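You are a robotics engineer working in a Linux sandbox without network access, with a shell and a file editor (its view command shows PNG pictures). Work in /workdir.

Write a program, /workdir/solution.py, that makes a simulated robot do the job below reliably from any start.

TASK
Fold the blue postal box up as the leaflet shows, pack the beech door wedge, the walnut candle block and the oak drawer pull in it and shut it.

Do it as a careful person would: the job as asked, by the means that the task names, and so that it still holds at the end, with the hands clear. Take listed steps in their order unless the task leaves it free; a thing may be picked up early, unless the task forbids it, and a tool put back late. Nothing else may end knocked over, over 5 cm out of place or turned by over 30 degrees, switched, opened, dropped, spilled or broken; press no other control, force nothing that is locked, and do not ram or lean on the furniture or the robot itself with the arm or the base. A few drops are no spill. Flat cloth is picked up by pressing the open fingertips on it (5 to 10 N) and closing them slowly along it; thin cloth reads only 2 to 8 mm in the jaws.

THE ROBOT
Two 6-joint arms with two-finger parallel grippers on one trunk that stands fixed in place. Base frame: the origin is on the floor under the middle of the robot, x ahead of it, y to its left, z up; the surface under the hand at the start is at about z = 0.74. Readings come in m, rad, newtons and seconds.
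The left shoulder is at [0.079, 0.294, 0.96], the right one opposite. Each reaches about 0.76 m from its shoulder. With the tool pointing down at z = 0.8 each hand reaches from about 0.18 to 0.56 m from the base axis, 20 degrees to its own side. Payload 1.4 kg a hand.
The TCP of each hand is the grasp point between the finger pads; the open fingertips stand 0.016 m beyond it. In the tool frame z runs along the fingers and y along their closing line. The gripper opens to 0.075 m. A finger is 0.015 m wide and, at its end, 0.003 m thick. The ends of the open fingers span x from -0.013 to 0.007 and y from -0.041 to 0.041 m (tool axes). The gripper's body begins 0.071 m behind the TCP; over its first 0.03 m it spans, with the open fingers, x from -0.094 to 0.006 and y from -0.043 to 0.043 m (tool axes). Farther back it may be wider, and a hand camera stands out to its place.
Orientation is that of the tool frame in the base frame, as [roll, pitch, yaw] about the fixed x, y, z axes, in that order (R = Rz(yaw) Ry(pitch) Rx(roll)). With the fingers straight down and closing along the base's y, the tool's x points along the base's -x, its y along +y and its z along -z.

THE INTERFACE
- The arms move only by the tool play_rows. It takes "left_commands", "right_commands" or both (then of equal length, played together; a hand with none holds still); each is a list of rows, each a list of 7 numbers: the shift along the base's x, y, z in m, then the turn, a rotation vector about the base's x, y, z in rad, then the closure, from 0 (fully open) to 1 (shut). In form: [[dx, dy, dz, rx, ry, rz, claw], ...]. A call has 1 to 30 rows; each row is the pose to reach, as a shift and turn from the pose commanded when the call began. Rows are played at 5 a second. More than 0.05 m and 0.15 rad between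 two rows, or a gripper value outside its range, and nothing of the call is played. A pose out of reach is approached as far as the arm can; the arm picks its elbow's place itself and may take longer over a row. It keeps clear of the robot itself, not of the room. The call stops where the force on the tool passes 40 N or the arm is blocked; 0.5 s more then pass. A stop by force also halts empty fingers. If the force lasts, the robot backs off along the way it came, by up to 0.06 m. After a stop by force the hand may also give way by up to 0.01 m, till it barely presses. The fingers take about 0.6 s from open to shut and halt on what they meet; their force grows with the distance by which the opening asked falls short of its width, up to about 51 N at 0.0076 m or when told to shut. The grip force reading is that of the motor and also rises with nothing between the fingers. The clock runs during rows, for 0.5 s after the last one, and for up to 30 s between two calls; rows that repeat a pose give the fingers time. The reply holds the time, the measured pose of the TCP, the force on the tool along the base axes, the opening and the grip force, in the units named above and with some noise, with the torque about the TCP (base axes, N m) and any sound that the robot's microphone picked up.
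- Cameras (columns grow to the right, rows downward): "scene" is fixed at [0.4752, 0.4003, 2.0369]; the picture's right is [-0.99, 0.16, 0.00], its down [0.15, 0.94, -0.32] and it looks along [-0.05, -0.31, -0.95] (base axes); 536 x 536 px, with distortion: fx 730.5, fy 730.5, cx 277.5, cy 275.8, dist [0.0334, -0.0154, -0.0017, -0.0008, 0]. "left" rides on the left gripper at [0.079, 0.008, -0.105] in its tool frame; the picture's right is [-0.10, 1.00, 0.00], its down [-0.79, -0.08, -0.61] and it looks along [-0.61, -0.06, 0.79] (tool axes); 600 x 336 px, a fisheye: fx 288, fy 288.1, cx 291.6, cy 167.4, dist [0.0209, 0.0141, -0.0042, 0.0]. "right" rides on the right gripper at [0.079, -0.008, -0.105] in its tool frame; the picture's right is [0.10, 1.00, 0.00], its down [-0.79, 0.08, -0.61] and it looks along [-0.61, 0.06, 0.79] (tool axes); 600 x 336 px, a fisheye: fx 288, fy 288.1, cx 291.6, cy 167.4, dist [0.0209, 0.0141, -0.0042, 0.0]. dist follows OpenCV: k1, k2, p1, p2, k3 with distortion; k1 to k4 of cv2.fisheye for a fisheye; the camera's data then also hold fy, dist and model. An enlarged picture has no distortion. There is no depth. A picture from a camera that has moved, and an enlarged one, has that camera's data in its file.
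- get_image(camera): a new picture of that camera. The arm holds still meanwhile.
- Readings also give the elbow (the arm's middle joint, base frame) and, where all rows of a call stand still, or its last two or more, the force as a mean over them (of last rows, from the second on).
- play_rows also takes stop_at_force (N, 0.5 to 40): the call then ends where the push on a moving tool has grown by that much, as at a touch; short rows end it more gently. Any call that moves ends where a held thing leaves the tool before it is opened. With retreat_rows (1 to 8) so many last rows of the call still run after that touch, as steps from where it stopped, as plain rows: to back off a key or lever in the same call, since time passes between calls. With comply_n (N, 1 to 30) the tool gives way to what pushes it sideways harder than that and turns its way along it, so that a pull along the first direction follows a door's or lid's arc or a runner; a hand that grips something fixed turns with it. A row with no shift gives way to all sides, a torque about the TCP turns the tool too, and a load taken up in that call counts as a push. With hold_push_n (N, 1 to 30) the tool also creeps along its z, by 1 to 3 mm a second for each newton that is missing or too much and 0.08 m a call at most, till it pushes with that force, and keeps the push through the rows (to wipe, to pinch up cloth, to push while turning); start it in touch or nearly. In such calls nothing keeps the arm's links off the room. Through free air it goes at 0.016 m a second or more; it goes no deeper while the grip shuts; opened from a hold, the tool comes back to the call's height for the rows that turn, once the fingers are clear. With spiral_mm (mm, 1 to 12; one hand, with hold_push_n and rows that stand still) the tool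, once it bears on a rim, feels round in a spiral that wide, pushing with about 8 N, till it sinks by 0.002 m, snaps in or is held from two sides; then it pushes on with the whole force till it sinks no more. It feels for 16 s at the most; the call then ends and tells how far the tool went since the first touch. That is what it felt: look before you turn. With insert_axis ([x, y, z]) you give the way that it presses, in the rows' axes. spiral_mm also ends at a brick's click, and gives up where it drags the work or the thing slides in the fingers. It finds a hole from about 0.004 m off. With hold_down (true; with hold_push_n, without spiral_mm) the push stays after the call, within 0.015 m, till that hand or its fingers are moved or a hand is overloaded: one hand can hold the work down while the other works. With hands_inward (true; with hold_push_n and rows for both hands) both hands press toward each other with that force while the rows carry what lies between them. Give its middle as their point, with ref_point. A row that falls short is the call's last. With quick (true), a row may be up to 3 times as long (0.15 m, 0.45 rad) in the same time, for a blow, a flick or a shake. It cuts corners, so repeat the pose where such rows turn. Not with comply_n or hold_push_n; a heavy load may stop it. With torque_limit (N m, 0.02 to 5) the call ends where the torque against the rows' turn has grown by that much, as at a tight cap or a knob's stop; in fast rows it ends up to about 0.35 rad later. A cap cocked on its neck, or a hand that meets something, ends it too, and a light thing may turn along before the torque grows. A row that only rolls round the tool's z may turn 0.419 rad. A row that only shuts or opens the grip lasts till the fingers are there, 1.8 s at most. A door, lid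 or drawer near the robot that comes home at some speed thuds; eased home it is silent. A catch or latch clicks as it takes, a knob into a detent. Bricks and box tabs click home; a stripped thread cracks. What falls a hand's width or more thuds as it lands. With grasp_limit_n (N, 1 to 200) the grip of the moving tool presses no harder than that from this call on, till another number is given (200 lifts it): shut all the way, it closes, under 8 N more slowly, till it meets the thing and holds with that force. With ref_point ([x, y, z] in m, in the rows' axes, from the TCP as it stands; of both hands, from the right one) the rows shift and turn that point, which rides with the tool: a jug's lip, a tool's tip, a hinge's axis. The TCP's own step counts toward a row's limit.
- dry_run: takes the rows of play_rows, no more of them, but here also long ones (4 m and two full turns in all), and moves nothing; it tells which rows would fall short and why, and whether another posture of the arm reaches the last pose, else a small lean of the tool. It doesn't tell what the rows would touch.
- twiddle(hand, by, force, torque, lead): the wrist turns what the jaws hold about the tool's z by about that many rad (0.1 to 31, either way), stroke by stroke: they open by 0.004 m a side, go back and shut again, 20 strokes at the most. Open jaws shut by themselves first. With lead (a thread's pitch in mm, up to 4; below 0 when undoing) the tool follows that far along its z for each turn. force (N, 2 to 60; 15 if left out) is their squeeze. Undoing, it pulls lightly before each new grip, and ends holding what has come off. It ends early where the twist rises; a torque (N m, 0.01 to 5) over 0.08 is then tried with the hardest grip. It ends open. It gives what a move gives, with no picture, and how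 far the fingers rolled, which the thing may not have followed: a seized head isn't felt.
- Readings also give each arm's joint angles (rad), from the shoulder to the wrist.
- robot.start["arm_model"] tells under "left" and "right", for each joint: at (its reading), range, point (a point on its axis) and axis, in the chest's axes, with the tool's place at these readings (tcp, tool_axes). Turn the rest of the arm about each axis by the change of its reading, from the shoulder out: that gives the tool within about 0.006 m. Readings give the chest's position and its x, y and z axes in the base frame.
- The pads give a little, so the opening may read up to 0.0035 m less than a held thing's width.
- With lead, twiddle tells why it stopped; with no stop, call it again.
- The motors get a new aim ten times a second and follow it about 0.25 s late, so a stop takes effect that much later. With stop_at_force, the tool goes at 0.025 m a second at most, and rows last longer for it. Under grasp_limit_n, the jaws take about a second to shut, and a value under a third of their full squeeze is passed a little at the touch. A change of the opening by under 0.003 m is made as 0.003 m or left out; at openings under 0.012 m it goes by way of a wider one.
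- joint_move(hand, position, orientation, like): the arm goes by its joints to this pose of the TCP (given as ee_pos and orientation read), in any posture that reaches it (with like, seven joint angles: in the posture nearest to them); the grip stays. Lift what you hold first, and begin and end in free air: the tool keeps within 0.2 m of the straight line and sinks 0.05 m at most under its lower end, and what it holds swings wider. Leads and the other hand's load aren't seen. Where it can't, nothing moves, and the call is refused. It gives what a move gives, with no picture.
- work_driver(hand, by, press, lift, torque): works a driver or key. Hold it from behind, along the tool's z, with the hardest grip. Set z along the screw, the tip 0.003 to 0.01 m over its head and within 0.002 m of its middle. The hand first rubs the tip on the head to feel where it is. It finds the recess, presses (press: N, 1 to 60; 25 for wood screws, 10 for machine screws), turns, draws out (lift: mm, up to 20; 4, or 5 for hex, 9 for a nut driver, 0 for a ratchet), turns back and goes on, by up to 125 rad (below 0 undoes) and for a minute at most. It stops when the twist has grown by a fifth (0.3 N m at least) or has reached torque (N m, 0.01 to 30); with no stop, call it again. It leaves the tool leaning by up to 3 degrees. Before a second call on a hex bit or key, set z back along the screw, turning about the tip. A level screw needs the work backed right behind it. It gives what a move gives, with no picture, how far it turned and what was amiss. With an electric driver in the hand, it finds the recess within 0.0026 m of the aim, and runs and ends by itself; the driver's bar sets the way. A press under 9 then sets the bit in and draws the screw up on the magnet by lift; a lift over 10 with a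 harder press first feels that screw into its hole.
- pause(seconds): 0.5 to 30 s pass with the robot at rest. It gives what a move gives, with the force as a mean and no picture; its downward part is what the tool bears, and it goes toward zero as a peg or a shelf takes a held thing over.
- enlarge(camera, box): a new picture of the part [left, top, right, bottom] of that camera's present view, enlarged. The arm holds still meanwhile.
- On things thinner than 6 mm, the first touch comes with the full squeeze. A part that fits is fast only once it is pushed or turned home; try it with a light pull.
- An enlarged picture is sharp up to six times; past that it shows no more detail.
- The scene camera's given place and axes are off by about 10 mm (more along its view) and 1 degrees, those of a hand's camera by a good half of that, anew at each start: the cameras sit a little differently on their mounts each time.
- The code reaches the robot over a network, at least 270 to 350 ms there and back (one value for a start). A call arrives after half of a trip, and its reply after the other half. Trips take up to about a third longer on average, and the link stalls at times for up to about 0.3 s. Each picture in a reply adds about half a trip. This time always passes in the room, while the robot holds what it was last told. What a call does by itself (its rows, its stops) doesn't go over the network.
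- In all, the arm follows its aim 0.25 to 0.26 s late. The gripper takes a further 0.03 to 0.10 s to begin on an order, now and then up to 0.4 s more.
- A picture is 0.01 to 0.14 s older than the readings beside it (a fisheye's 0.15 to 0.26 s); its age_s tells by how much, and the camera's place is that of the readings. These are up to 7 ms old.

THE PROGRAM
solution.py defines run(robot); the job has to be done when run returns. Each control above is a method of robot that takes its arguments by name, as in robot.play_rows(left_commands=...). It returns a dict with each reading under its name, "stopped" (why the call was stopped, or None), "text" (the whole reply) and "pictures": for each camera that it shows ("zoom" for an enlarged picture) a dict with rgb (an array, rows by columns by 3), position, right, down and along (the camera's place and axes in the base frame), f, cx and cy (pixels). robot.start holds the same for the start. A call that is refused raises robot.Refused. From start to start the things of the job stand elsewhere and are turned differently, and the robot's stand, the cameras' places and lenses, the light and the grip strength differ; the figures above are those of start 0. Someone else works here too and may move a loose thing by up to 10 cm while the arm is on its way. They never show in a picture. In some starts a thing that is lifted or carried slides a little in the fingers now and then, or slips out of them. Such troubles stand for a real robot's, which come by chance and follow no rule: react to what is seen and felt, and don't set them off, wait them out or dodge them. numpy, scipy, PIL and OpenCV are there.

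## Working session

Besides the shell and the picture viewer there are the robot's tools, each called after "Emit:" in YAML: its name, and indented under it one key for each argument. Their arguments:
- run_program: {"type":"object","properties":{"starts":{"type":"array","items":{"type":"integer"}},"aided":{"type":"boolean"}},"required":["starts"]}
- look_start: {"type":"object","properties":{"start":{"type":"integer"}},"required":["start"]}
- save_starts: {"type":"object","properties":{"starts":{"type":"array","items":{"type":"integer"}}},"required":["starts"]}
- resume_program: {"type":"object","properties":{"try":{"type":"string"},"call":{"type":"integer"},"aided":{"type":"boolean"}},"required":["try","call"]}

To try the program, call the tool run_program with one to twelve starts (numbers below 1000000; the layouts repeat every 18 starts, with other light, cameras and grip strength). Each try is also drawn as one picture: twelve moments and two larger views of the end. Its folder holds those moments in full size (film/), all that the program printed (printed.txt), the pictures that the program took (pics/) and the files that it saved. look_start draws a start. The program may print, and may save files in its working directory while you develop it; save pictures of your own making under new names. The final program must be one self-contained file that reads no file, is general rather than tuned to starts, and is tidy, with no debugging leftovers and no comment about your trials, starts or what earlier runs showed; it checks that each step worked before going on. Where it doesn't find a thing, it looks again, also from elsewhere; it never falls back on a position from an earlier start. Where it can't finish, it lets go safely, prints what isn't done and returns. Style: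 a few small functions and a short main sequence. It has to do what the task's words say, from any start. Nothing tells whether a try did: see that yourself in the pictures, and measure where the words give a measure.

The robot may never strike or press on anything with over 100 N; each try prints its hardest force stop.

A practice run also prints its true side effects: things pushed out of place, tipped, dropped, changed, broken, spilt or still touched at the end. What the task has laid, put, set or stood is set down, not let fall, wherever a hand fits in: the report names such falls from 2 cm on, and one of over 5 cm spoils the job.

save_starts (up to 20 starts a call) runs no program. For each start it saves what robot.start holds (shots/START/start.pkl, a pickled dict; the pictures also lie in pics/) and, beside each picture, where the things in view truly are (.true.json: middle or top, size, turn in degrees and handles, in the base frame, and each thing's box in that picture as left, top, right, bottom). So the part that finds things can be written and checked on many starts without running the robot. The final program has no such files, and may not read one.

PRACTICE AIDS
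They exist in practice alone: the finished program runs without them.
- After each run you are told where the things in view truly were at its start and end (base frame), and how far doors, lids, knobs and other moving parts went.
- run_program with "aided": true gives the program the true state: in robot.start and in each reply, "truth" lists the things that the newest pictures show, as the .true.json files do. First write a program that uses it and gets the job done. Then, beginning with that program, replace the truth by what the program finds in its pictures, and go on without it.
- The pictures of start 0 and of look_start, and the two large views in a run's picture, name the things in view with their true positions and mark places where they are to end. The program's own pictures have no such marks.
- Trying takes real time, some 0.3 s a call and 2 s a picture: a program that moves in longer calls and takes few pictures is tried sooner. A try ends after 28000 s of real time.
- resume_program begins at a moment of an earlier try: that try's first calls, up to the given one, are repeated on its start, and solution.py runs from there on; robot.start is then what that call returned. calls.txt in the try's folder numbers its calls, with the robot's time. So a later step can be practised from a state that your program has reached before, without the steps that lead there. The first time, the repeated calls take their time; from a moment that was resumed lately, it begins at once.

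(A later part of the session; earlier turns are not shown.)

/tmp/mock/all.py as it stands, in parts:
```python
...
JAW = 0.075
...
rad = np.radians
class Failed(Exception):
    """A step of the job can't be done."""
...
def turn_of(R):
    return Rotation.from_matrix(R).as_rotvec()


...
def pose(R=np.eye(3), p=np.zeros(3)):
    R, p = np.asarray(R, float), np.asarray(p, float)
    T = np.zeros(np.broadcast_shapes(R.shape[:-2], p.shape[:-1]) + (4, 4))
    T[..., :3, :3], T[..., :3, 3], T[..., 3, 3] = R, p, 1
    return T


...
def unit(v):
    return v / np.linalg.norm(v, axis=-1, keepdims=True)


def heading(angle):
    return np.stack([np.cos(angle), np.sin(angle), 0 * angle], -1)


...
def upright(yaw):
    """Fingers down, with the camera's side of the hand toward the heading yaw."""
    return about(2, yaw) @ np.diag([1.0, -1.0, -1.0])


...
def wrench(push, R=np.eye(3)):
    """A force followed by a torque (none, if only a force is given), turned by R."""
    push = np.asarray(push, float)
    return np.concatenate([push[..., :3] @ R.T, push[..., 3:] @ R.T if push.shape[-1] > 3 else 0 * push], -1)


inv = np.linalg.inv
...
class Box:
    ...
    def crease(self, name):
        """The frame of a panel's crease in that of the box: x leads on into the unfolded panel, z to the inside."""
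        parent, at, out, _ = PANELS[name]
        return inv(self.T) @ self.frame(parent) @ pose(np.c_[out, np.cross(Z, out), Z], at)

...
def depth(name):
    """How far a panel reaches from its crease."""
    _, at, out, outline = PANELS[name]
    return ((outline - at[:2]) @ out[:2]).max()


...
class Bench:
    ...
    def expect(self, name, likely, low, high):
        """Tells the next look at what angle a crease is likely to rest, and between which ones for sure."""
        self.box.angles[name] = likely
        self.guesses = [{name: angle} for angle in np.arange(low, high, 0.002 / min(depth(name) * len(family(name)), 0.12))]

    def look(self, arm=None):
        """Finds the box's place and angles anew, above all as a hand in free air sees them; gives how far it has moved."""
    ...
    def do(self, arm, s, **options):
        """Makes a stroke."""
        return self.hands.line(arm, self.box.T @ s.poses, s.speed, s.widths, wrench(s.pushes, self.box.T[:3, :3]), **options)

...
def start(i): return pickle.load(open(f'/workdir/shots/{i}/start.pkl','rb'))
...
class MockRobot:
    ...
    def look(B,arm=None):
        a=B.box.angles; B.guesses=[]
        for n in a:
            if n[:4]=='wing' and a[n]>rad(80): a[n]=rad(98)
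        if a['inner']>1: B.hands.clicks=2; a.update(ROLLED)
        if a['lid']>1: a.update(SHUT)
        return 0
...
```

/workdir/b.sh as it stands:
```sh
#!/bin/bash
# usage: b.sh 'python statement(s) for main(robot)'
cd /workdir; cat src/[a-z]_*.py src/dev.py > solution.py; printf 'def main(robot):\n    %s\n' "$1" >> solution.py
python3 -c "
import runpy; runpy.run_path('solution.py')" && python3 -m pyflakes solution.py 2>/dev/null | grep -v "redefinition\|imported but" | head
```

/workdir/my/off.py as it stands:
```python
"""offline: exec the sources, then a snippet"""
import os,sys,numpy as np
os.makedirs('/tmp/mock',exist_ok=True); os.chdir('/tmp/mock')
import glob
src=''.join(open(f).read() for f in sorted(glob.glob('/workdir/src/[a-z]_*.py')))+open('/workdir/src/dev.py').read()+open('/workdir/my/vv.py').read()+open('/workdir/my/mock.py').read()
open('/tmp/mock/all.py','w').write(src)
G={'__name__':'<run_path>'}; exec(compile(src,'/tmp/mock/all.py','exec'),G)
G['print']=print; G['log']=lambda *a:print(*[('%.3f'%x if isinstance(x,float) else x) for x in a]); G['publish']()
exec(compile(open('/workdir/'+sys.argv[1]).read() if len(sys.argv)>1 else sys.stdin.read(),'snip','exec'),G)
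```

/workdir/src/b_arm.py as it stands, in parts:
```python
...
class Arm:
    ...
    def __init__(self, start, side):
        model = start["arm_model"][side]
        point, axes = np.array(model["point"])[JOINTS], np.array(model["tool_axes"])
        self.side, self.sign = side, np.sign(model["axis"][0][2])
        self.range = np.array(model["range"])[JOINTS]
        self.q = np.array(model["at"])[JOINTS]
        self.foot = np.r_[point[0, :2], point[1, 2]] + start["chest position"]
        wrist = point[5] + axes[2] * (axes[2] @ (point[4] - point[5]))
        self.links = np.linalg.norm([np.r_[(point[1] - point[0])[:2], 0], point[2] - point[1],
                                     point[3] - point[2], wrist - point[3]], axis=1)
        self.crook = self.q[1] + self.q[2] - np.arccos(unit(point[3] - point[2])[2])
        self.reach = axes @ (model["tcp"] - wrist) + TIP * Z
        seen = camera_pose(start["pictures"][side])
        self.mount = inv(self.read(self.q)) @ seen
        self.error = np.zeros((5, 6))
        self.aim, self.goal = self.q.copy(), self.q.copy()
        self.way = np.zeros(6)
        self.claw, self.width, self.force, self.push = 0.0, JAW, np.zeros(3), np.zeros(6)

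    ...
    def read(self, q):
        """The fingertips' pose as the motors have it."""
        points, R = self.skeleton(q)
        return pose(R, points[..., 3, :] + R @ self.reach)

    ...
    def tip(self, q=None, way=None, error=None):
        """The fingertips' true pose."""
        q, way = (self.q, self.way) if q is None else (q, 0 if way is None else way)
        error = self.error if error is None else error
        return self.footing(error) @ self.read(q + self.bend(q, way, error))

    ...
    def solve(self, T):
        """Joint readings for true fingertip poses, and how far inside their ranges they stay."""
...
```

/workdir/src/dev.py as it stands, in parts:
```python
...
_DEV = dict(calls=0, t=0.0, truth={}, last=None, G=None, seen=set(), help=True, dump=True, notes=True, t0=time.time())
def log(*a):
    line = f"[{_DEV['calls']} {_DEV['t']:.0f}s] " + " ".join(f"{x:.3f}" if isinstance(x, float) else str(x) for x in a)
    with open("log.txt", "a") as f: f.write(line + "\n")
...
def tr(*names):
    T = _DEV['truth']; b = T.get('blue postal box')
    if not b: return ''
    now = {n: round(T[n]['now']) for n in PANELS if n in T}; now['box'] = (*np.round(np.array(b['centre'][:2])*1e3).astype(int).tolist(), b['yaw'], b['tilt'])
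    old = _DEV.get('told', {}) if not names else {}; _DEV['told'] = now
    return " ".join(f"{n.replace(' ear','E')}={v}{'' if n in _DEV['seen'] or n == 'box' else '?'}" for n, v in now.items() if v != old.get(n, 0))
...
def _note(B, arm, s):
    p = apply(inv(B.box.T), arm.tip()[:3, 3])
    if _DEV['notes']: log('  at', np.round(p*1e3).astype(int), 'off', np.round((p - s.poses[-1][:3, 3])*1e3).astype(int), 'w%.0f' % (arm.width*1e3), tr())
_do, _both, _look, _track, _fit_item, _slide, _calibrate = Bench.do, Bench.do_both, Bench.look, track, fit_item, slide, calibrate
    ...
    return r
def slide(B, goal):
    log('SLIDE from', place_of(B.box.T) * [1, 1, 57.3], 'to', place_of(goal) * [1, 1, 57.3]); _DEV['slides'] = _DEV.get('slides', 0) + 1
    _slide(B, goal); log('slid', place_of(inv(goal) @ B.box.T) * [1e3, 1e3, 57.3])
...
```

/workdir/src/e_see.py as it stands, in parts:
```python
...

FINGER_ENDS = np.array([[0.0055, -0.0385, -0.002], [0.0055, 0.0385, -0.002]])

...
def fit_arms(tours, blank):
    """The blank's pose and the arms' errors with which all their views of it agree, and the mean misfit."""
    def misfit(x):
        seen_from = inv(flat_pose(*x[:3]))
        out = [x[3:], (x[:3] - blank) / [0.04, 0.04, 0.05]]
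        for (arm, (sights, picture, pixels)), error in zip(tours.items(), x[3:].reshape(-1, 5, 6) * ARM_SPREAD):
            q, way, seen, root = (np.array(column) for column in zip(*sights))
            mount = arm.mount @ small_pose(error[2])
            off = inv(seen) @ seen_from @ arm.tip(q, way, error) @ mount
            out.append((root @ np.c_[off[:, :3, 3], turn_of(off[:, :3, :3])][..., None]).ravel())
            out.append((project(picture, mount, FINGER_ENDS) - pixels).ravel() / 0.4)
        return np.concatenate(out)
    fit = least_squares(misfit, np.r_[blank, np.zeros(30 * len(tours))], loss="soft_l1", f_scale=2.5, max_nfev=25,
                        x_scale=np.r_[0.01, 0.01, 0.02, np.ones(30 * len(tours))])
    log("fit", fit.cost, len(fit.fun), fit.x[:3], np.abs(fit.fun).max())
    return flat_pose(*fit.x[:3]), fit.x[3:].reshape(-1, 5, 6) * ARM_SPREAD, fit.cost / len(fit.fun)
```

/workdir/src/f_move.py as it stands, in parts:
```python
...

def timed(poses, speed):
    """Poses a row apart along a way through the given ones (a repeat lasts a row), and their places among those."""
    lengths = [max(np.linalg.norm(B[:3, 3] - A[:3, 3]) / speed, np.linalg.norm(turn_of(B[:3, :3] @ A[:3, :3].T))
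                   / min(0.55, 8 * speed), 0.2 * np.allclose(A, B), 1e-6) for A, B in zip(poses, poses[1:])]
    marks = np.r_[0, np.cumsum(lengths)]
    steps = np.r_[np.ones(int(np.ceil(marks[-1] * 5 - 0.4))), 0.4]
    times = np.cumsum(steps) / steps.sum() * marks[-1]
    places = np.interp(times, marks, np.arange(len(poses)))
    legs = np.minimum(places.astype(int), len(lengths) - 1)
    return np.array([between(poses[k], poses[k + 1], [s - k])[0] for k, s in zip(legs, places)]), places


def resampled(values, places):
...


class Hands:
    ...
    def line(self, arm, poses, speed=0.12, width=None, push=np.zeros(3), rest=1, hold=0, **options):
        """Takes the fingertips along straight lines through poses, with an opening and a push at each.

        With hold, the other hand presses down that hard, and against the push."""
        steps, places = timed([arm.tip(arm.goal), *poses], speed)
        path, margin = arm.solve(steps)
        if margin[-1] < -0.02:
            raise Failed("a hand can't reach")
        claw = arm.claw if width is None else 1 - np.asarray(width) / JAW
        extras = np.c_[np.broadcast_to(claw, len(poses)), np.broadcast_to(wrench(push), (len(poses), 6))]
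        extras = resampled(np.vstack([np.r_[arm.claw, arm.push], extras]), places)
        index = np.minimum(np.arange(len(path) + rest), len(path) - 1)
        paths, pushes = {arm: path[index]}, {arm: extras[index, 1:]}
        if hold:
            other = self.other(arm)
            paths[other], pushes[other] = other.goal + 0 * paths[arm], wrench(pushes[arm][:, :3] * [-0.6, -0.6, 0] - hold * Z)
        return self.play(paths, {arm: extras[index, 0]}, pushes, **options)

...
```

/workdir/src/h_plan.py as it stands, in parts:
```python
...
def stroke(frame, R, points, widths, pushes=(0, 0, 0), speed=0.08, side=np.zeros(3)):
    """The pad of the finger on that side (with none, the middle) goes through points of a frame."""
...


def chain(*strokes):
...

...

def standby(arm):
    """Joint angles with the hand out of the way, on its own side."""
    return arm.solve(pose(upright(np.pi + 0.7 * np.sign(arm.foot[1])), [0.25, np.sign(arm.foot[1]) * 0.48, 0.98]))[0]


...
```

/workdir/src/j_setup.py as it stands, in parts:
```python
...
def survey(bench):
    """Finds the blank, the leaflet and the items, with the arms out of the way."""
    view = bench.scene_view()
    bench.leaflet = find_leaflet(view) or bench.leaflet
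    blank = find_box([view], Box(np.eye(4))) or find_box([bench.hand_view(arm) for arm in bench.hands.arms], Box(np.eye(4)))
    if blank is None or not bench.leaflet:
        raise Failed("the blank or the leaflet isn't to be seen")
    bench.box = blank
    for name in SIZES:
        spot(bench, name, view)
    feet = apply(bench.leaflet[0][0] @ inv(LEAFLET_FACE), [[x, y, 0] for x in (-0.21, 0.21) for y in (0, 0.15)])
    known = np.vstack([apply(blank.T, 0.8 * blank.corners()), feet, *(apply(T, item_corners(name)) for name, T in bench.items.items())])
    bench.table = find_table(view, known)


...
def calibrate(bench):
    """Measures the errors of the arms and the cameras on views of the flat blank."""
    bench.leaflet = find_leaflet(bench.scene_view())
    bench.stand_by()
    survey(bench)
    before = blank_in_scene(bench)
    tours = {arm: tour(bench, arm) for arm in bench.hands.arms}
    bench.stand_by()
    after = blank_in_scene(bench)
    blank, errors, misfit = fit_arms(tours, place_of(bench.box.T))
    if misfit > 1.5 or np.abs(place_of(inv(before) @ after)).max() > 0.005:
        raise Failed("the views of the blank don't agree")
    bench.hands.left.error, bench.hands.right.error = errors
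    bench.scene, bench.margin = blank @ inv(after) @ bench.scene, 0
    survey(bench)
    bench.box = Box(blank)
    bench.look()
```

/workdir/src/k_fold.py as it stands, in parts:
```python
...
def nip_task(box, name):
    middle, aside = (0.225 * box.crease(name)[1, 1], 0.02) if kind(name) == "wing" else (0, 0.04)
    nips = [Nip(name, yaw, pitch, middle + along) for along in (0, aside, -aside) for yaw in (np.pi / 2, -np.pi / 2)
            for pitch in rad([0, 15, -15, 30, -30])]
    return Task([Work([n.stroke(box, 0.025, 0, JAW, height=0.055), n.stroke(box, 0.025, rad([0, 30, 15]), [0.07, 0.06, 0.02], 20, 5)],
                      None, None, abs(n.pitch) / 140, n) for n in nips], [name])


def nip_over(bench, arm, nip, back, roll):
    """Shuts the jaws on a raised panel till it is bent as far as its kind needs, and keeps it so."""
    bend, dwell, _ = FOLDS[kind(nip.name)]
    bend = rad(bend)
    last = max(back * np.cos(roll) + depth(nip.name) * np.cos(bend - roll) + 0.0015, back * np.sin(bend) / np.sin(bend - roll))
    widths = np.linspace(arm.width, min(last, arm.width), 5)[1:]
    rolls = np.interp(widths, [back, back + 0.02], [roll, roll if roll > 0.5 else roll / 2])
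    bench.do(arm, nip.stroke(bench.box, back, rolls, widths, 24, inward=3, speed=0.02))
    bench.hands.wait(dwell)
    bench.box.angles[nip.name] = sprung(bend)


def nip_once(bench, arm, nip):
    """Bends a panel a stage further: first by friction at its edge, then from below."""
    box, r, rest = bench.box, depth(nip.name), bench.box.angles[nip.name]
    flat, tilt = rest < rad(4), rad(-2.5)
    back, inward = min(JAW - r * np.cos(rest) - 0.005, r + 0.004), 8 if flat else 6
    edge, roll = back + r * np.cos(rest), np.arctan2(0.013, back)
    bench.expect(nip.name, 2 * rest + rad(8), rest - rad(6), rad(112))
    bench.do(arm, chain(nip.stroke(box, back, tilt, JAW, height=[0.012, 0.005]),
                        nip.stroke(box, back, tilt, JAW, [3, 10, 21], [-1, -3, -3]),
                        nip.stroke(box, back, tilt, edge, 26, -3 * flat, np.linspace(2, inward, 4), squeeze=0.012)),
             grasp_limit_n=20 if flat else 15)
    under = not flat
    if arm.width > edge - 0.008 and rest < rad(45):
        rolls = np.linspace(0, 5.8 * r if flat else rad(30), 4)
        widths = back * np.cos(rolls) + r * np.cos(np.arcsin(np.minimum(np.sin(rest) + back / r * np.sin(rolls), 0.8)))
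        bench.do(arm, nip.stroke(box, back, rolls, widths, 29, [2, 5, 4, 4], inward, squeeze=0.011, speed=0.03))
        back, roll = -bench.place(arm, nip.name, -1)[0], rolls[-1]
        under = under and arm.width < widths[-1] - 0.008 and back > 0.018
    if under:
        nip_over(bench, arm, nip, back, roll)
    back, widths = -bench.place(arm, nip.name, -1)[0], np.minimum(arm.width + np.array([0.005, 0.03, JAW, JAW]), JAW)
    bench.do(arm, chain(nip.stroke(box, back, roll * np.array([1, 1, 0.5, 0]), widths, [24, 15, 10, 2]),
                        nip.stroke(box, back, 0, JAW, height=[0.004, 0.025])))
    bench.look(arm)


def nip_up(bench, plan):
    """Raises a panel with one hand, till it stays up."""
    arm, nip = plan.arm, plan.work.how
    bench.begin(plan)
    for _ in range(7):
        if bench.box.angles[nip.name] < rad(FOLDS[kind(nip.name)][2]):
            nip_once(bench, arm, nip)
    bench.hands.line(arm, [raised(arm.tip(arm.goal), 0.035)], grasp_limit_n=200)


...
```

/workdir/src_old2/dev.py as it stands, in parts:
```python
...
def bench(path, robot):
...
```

```bash
cd /workdir; python3 - <<'E'
import re
def sub(f,a,b,n=1):
    s=open('src/'+f).read(); assert s.count(a)>=1,(f,a); open('src/'+f,'w').write(s.replace(a,b) if n==0 else s.replace(a,b,n))
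sub('h_plan.py','''def standby(arm):
    """Joint angles with the hand out of the way, on its own side."""
    return arm.solve(pose(upright(np.pi + 0.7 * np.sign(arm.foot[1])), [0.25, np.sign(arm.foot[1]) * 0.48, 0.98]))[0]
''','''def standby(arm):
    """Joint angles with the hand out of the way, on its own side."""
    return arm.solve(pose(upright(np.pi + arm.aside), arm.foot * [1, 1, 0] + 0.26 * heading(arm.aside) + 0.98 * Z))[0]
''')
sub('b_arm.py','''        self.error = np.zeros((5, 6))
''','''        outward = np.sign(self.foot[1])      # at rest the arm swings out, the farther if the scene camera looks past it
        self.aside = outward * (1.55 if outward * start["pictures"]["scene"]["position"][1] > 0.55 else 0.75)
        self.error = np.zeros((5, 6))
''')
sub('f_move.py','''def timed(poses, speed):
    """Poses a row apart along a way through the given ones (a repeat lasts a row), and their places among those."""
    lengths = [max(np.linalg.norm(B[:3, 3] - A[:3, 3]) / speed, np.linalg.norm(turn_of(B[:3, :3] @ A[:3, :3].T))
                   / min(0.55, 8 * speed), 0.2 * np.allclose(A, B), 1e-6) for A, B in zip(poses, poses[1:])]
    marks = np.r_[0, np.cumsum(lengths)]
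''','''def timed(poses, forces, speed):
    """Poses a row apart along a way through the given ones, and their places among those.

    A repeated pose lasts a row, and a force is built up gently."""
    lengths = [max(np.linalg.norm(B[:3, 3] - A[:3, 3]) / speed, np.linalg.norm(turn_of(B[:3, :3] @ A[:3, :3].T))
                   / min(0.55, 8 * speed), 0.2 * np.allclose(A, B), 1e-6) for A, B in zip(poses, poses[1:])]
    marks = np.r_[0, np.cumsum(np.maximum(lengths, np.diff(np.sqrt(np.linalg.norm(forces, axis=1) + 1)) / 2.5))]
''')
sub('f_move.py','''        steps, places = timed([arm.tip(arm.goal), *poses], speed)
        path, margin = arm.solve(steps)
        if margin[-1] < -0.02:
            raise Failed("a hand can't reach")
        claw = arm.claw if width is None else 1 - np.asarray(width) / JAW
        extras = np.c_[np.broadcast_to(claw, len(poses)), np.broadcast_to(wrench(push), (len(poses), 6))]
        extras = resampled(np.vstack([np.r_[arm.claw, arm.push], extras]), places)
''','''        claw = arm.claw if width is None else 1 - np.asarray(width) / JAW
        extras = np.c_[np.broadcast_to(claw, len(poses)), np.broadcast_to(wrench(push), (len(poses), 6))]
        extras = np.vstack([np.r_[arm.claw, arm.push], extras])
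        steps, places = timed([arm.tip(arm.goal), *poses], extras[:, 1:4], speed)
        (path, margin), extras = arm.solve(steps), resampled(extras, places)
        if margin[-1] < -0.02:
            raise Failed("a hand can't reach")
''')
sub('e_see.py','[[0.0055, -0.0385, -0.002], [0.0055, 0.0385, -0.002]]','[[0.0055, -0.038, -0.002], [0.0055, 0.038, -0.002]]')
sub('e_see.py','''    fit = least_squares(misfit, np.r_[blank, np.zeros(30 * len(tours))], loss="soft_l1", f_scale=2.5, max_nfev=25,
                        x_scale=np.r_[0.01, 0.01, 0.02, np.ones(30 * len(tours))])
    log("fit", fit.cost, len(fit.fun), fit.x[:3], np.abs(fit.fun).max())
''','''    x, scale = np.r_[blank, np.zeros(30 * len(tours))], np.r_[0.01, 0.01, 0.02, np.ones(30 * len(tours))]
    for loss in ("soft_l1", "cauchy"):
        fit = least_squares(misfit, x, loss=loss, f_scale=2.5, max_nfev=20, x_scale=scale)
        x = fit.x
    log("fit", fit.cost, len(fit.fun), fit.x[:3], np.abs(fit.fun).max(), np.flatnonzero(np.abs(fit.fun) > 4))
''')
sub('j_setup.py','''    bench.box = blank
    for name''','''    bench.box, bench.items = blank, {}
    for name''')
sub('j_setup.py','misfit > 1.5','misfit > 1.0')
sub('k_fold.py','''n.stroke(box, 0.025, rad([0, 30, 15]), [0.07, 0.06, 0.02], 20, 5)]''','''n.stroke(box, 0.025, rad([0, 30, 15]), [0.07, 0.06, 0.02], 28, 4, 4)]''')
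s=open('src/k_fold.py').read()
a=s.index('def nip_once'); b=s.index('def nip_up')
s=s[:a]+'''def nip_once(bench, arm, nip):
    """Bends a panel a stage further: first by friction at its edge, then from below."""
    box, r, rest = bench.box, depth(nip.name), bench.box.angles[nip.name]
    flat, tilt = rest < rad(4), rad(-2.5)
    back = min(JAW - r * np.cos(rest) - 0.005, r + 0.004)
    grasp, inward = (bench.rng.choice([12, 15, 18]), bench.rng.choice([2, 4, 6])) if flat else (bench.rng.choice([10, 12, 15]), bench.rng.choice([1, 3, 5]))
    log("NIP", nip.name, round(np.degrees(rest)), grasp, inward, "toward %.2f" % ((box.T @ box.crease(nip.name))[:2, 0] @ unit((arm.tip()[:3, 3] - arm.foot)[:2])), "far %.2f" % np.linalg.norm((arm.tip()[:3, 3] - arm.foot)[:2]), "pitch %.0f" % np.degrees(nip.pitch))
    edge, roll = back + r * np.cos(rest), np.arctan2(0.013, back)
    bench.expect(nip.name, 2 * rest + rad(8), rest - rad(6), rad(112))
    bench.do(arm, chain(nip.stroke(box, back, tilt, JAW, height=[0.012, 0.005]),
                        nip.stroke(box, back, tilt, JAW, [3, 10, 21], [-1, -3, -3]),
                        nip.stroke(box, back, tilt, edge, 26, -3 * flat, np.linspace(0, inward, 4), squeeze=0.008)),
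             grasp_limit_n=int(grasp))
    if rest < rad(45):
        back = np.clip(arm.width + 0.001 - r * np.cos(rest), back - 0.008, back)
        rolls = np.linspace(0, 5.8 * r if flat else rad(30), 4)
        widths = back * np.cos(rolls) + r * np.cos(np.arcsin(np.minimum(np.sin(rest) + back / r * np.sin(rolls), 0.8)))
        bench.do(arm, nip.stroke(box, back, rolls, widths, 29, [2, 5, 4, 4], inward, squeeze=0.011, speed=0.03))
        roll = rolls[-1]
    if rest > rad(25):
        nip_over(bench, arm, nip, back, roll)
    widths = np.minimum(arm.width + np.array([0.005, 0.03, JAW, JAW]), JAW)
    bench.do(arm, chain(nip.stroke(box, back, roll * np.array([1, 1, 0.5, 0]), widths, [24, 15, 10, 2]),
                        nip.stroke(box, back, 0, JAW, height=[0.004, 0.025])))
    bench.look(arm)


'''+s[b:]
s=s.replace('''    bench.do(arm, nip.stroke(bench.box, back, rolls, widths, 24, inward=3, speed=0.02))
''','''    bench.do(arm, nip.stroke(bench.box, back, rolls, widths, 26, inward=3, speed=0.02), grasp_limit_n=15)
''')
open('src/k_fold.py','w').write(s)
sub('dev.py','''    if _DEV['notes']: log('  at', np.round(p*1e3).astype(int), 'off', np.round((p - s.poses[-1][:3, 3])*1e3).astype(int), 'w%.0f' % (arm.width*1e3), tr())''',
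'''    F = inv(B.box.T) @ arm.tip(arm.q - .12 * (arm.aim - arm.q), arm.way)
    if _DEV['notes']: log('  at', np.round(p*1e3).astype(int), 'off', np.round((p - s.poses[-1][:3, 3])*1e3).astype(int), 'flex', np.round((F[:3, 3] - s.poses[-1][:3, 3])*1e3).astype(int),
        np.round(np.degrees(turn_of(F[:3, :3] @ s.poses[-1][:3, :3].T))).astype(int), 'F', np.round(arm.force @ B.box.T[:3, :3]).astype(int), 'w%.0f' % (arm.width*1e3), tr())''')
sub('dev.py','''def slide(B, goal):''','''_fit_arms = fit_arms
def fit_arms(tours, blank):
    if _DEV['dump']: pickle.dump((tours, blank), open('tours_%04d.pkl' % _DEV['calls'], 'wb'))
    return _fit_arms(tours, blank)
def slide(B, goal):''')
E
cat my/m2.py; (python3 my/off.py my/m2.py 0 1 2 3 4 5 6 7 8 > /tmp/m_a.txt 2>&1 & python3 my/off.py my/m2.py 9 10 11 12 13 14 15 16 17 > /tmp/m_b.txt 2>&1; wait); cat /tmp/m_a.txt /tmp/m_b.txt | cut -c1-330
```

```text
import sys
mock_mode(); lg=log
for i in map(int,sys.argv[2:]):
    log=lambda *a:None
    B=mock_bench(i); p=place_of(B.box.T)*[100,100,57.3]
    print(i,'(%.0f,%.0f,%.0f)'%tuple(p),rehearse(B),flush=True)
0 (32,-5,152) | 20 -2 S(38,0,176) 20 | 19 15 1 S(40,0,164) 14 18 | 17 | 17 | 18 12 8 | -5 S(40,3,-172) 12 | o2 b-4 w9 | 19 t=642 calls=212 cpu=7
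1 (38,-14,101) | 19 19 | 2 S(42,-3,41) 19 18 3 S(40,-6,41) 11 3 S(40,-6,29) 19 | 17 | 17 | -0 S(38,-12,17) 14 -10 S(42,-15,17) 15 5 S(44,-18,17) 13 | -1000 S(34,-9,-7) 11 | o9 b-6 S(40,-9,5) b1 w1 | 19 t=732 calls=243 cpu=11
2 (46,-3,140) | 17 -4 S(44,-3,140) 15 | 19 17 4 S(44,0,176) 14 -1000 S(44,0,-172) 14 | 17 | 17 | 19 14 -1000 S(42,0,164) 17 | -3 S(44,0,176) 16 | o-103 D16 o9 b-55 D12 b9 w-45 D9 w10 | 18 t=715 calls=238 cpu=20
3 (44,-1,124) | 20 11 | 18 17 2 S(42,-3,172) 19 -1000 S(42,-3,-176) 14 | 18 | 17 | 20 9 -2 S(42,0,160) 17 | -8 S(44,0,172) 14 | o9 b-19 D14 b5 w2 | 18 t=669 calls=222 cpu=11
4 (36,22,-168) | 10 -3 S(42,9,-180) 17 | 19 16 3 S(46,6,-180) 14 -1000 S(42,15,168) 15 | 17 | 17 | 7 -15 S(44,21,-180) 16 8 | -1000 S(46,6,-180) 15 | o9 b9 w10 | 19 t=677 calls=225 cpu=7
5 (33,19,178) | 10 -4 S(38,9,178) 19 | 19 8 5 S(40,3,178) 15 -7 S(42,3,166) 17 | 18 | 17 | -1000 S(46,15,178) 14 -4 S(44,21,178) 12 -1000 S(40,18,166) 13 | -1000 S(42,3,178) 16 | o9 b9 w10 | 18 t=704 calls=237 cpu=8
6 (36,-2,153) | 20 -1 S(42,3,153) 15 | 19 18 4 -1000 S(38,3,141) 15 12 | 12 | 14 | 15 -9 S(42,3,165) 13 14 | -8 S(38,0,165) -1 | o9 b-1 w-18 D12 w8 | 17 t=704 calls=233 cpu=17
7 (40,-18,156) | 19 15 | 19 7 -1000 S(48,-18,180) 19 -1000 S(44,-18,-168) 18 | 10 | 12 | 18 16 -1000 S(36,-3,180) 10 | 9 | o9 b-15 D17 b9 w8 | 18 t=669 calls=219 cpu=10
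8 (38,-20,119) | 19 19 | 1 S(30,-12,167) 13 10 -15 S(32,-15,155) 16 -1000 S(36,-9,95) -4 S(30,-6,35) 6 | 13 | 9 | -1000 S(40,-18,47) 15 -1000 S(46,-3,95) 11 -1000 S(44,-18,155) 14 | 10 | o2 b3 w9 | 17 t=722 calls=240 cpu=22
9 (36,-18,-146) | 5 S(36,-18,178) 11 12 | 19 4 S(42,-18,-170) 13 9 5 S(44,-18,-170) 14 | 11 | 11 | 18 12 -1000 S(40,-9,166) 8 | 10 | o9 b4 w5 | 17 t=662 calls=218 cpu=7
10 (39,-12,150) | 19 18 | 18 5 S(34,-12,162) 17 -1000 S(44,-15,114) 15 -9 S(44,-3,54) 18 | 14 | 11 | -1000 S(44,-15,30) 16 -2 S(46,-18,30) 16 -11 S(46,-21,18) 10 | -66 S(38,-24,-30) 7 | o-5 S(38,-9,-6) o1 b-7 S(36,-9,18) b8 w-45 D16 w10 | 14 t=765 calls=254 cpu=18
11 (44,-8,125) | 20 13 | 15 7 2 S(42,-9,161) 13 -1000 S(38,-21,-175) 13 | 11 | 11 | 3 S(44,-6,161) 13 4 S(48,-3,161) 14 14 | -2 S(50,0,173) 15 | o-62 D19 o3 b-105 D-3 b-7 D6 b-9 S(46,-3,137) b10 w-6 D21 w9 | 8 t=740 calls=249 cpu=24
12 (52,-25,163) | 15 -1000 S(42,-15,163) 10 | 19 3 S(46,-12,163) 15 -9 S(48,-9,175) 14 -1000 S(44,-27,163) 7 | -55 S(40,-18,175) 14 | 11 | 20 -0 S(46,-9,151) 12 -7 S(48,-9,163) 11 | 14 | o5 b-9 D13 b-10 S(50,-9,151) b-0 w-38 D14 w3 | 12 t=744 calls=250 cpu=17
13 (35,-13,121) | 19 19 | 15 1 S(28,-9,157) 14 -5 S(28,-9,169) 8 -1000 S(40,-15,121) -10 S(44,-12,121) 16 | -1000 S(36,-9,97) 14 | -1000 S(40,-3,37) 17 | -1000 S(38,-12,25) 15 -11 S(42,-15,25) 16 -2 S(40,-18,13) 9 | -1000 S(30,-6,-11) 8 | o-18 S(34,-6,1) o-1 b10 w9 | 18 t=775 calls=263 cpu=15
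14 (35,-13,130) | 19 19 | 11 -1 S(38,-9,94) 4 -7 S(38,-9,106) 3 1 S(38,-12,118) 17 -13 S(38,-21,142) 12 | 10 | 11 | -0 S(38,-6,178) 20 8 -10 S(34,-9,-146) 19 | -1000 S(38,-6,178) 11 | o3 b10 w9 | 18 t=734 calls=245 cpu=11
15 (39,-14,162) | 19 15 | 19 14 -1000 S(40,-3,138) 16 -1000 S(30,-12,162) 14 | 8 | 15 | 2 S(38,-3,174) 19 10 2 S(44,-3,-174) 12 | 15 | o9 b-207 D7 b-8 S(40,-3,-174) b5 w5 | 19 t=682 calls=229 cpu=12
16 (42,-12,143) | 19 17 | 17 4 S(42,-9,167) 19 -1000 S(40,-6,155) 14 -1000 S(38,-24,179) 12 | 8 | -1 S(38,-18,179) 17 | 20 2 S(42,-3,167) 12 4 S(44,0,167) 14 | -3 S(46,0,179) 17 | o8 b-7 D12 b-8 S(44,-3,155) b10 w-18 D19 w10 | 16 t=744 calls=252 cpu=19
17 (34,-17,138) | 19 -1 S(42,-12,174) 19 | 19 11 -5 S(44,-6,150) 17 -1000 S(30,-24,-174) 11 | 5 S(36,-18,174) 15 | 17 | 20 -1 S(44,-9,162) 11 2 S(48,-9,174) 13 | 15 | o5 b-8 S(40,-24,-174) b4 w-11 D19 w10 | 2 S(40,-18,-174) 14 t=735 calls=250 cpu=17
```

```bash
cd /workdir; ./b.sh 'steps(Bench(Spy(robot)),0,9)'
```

```text
(no output)
```

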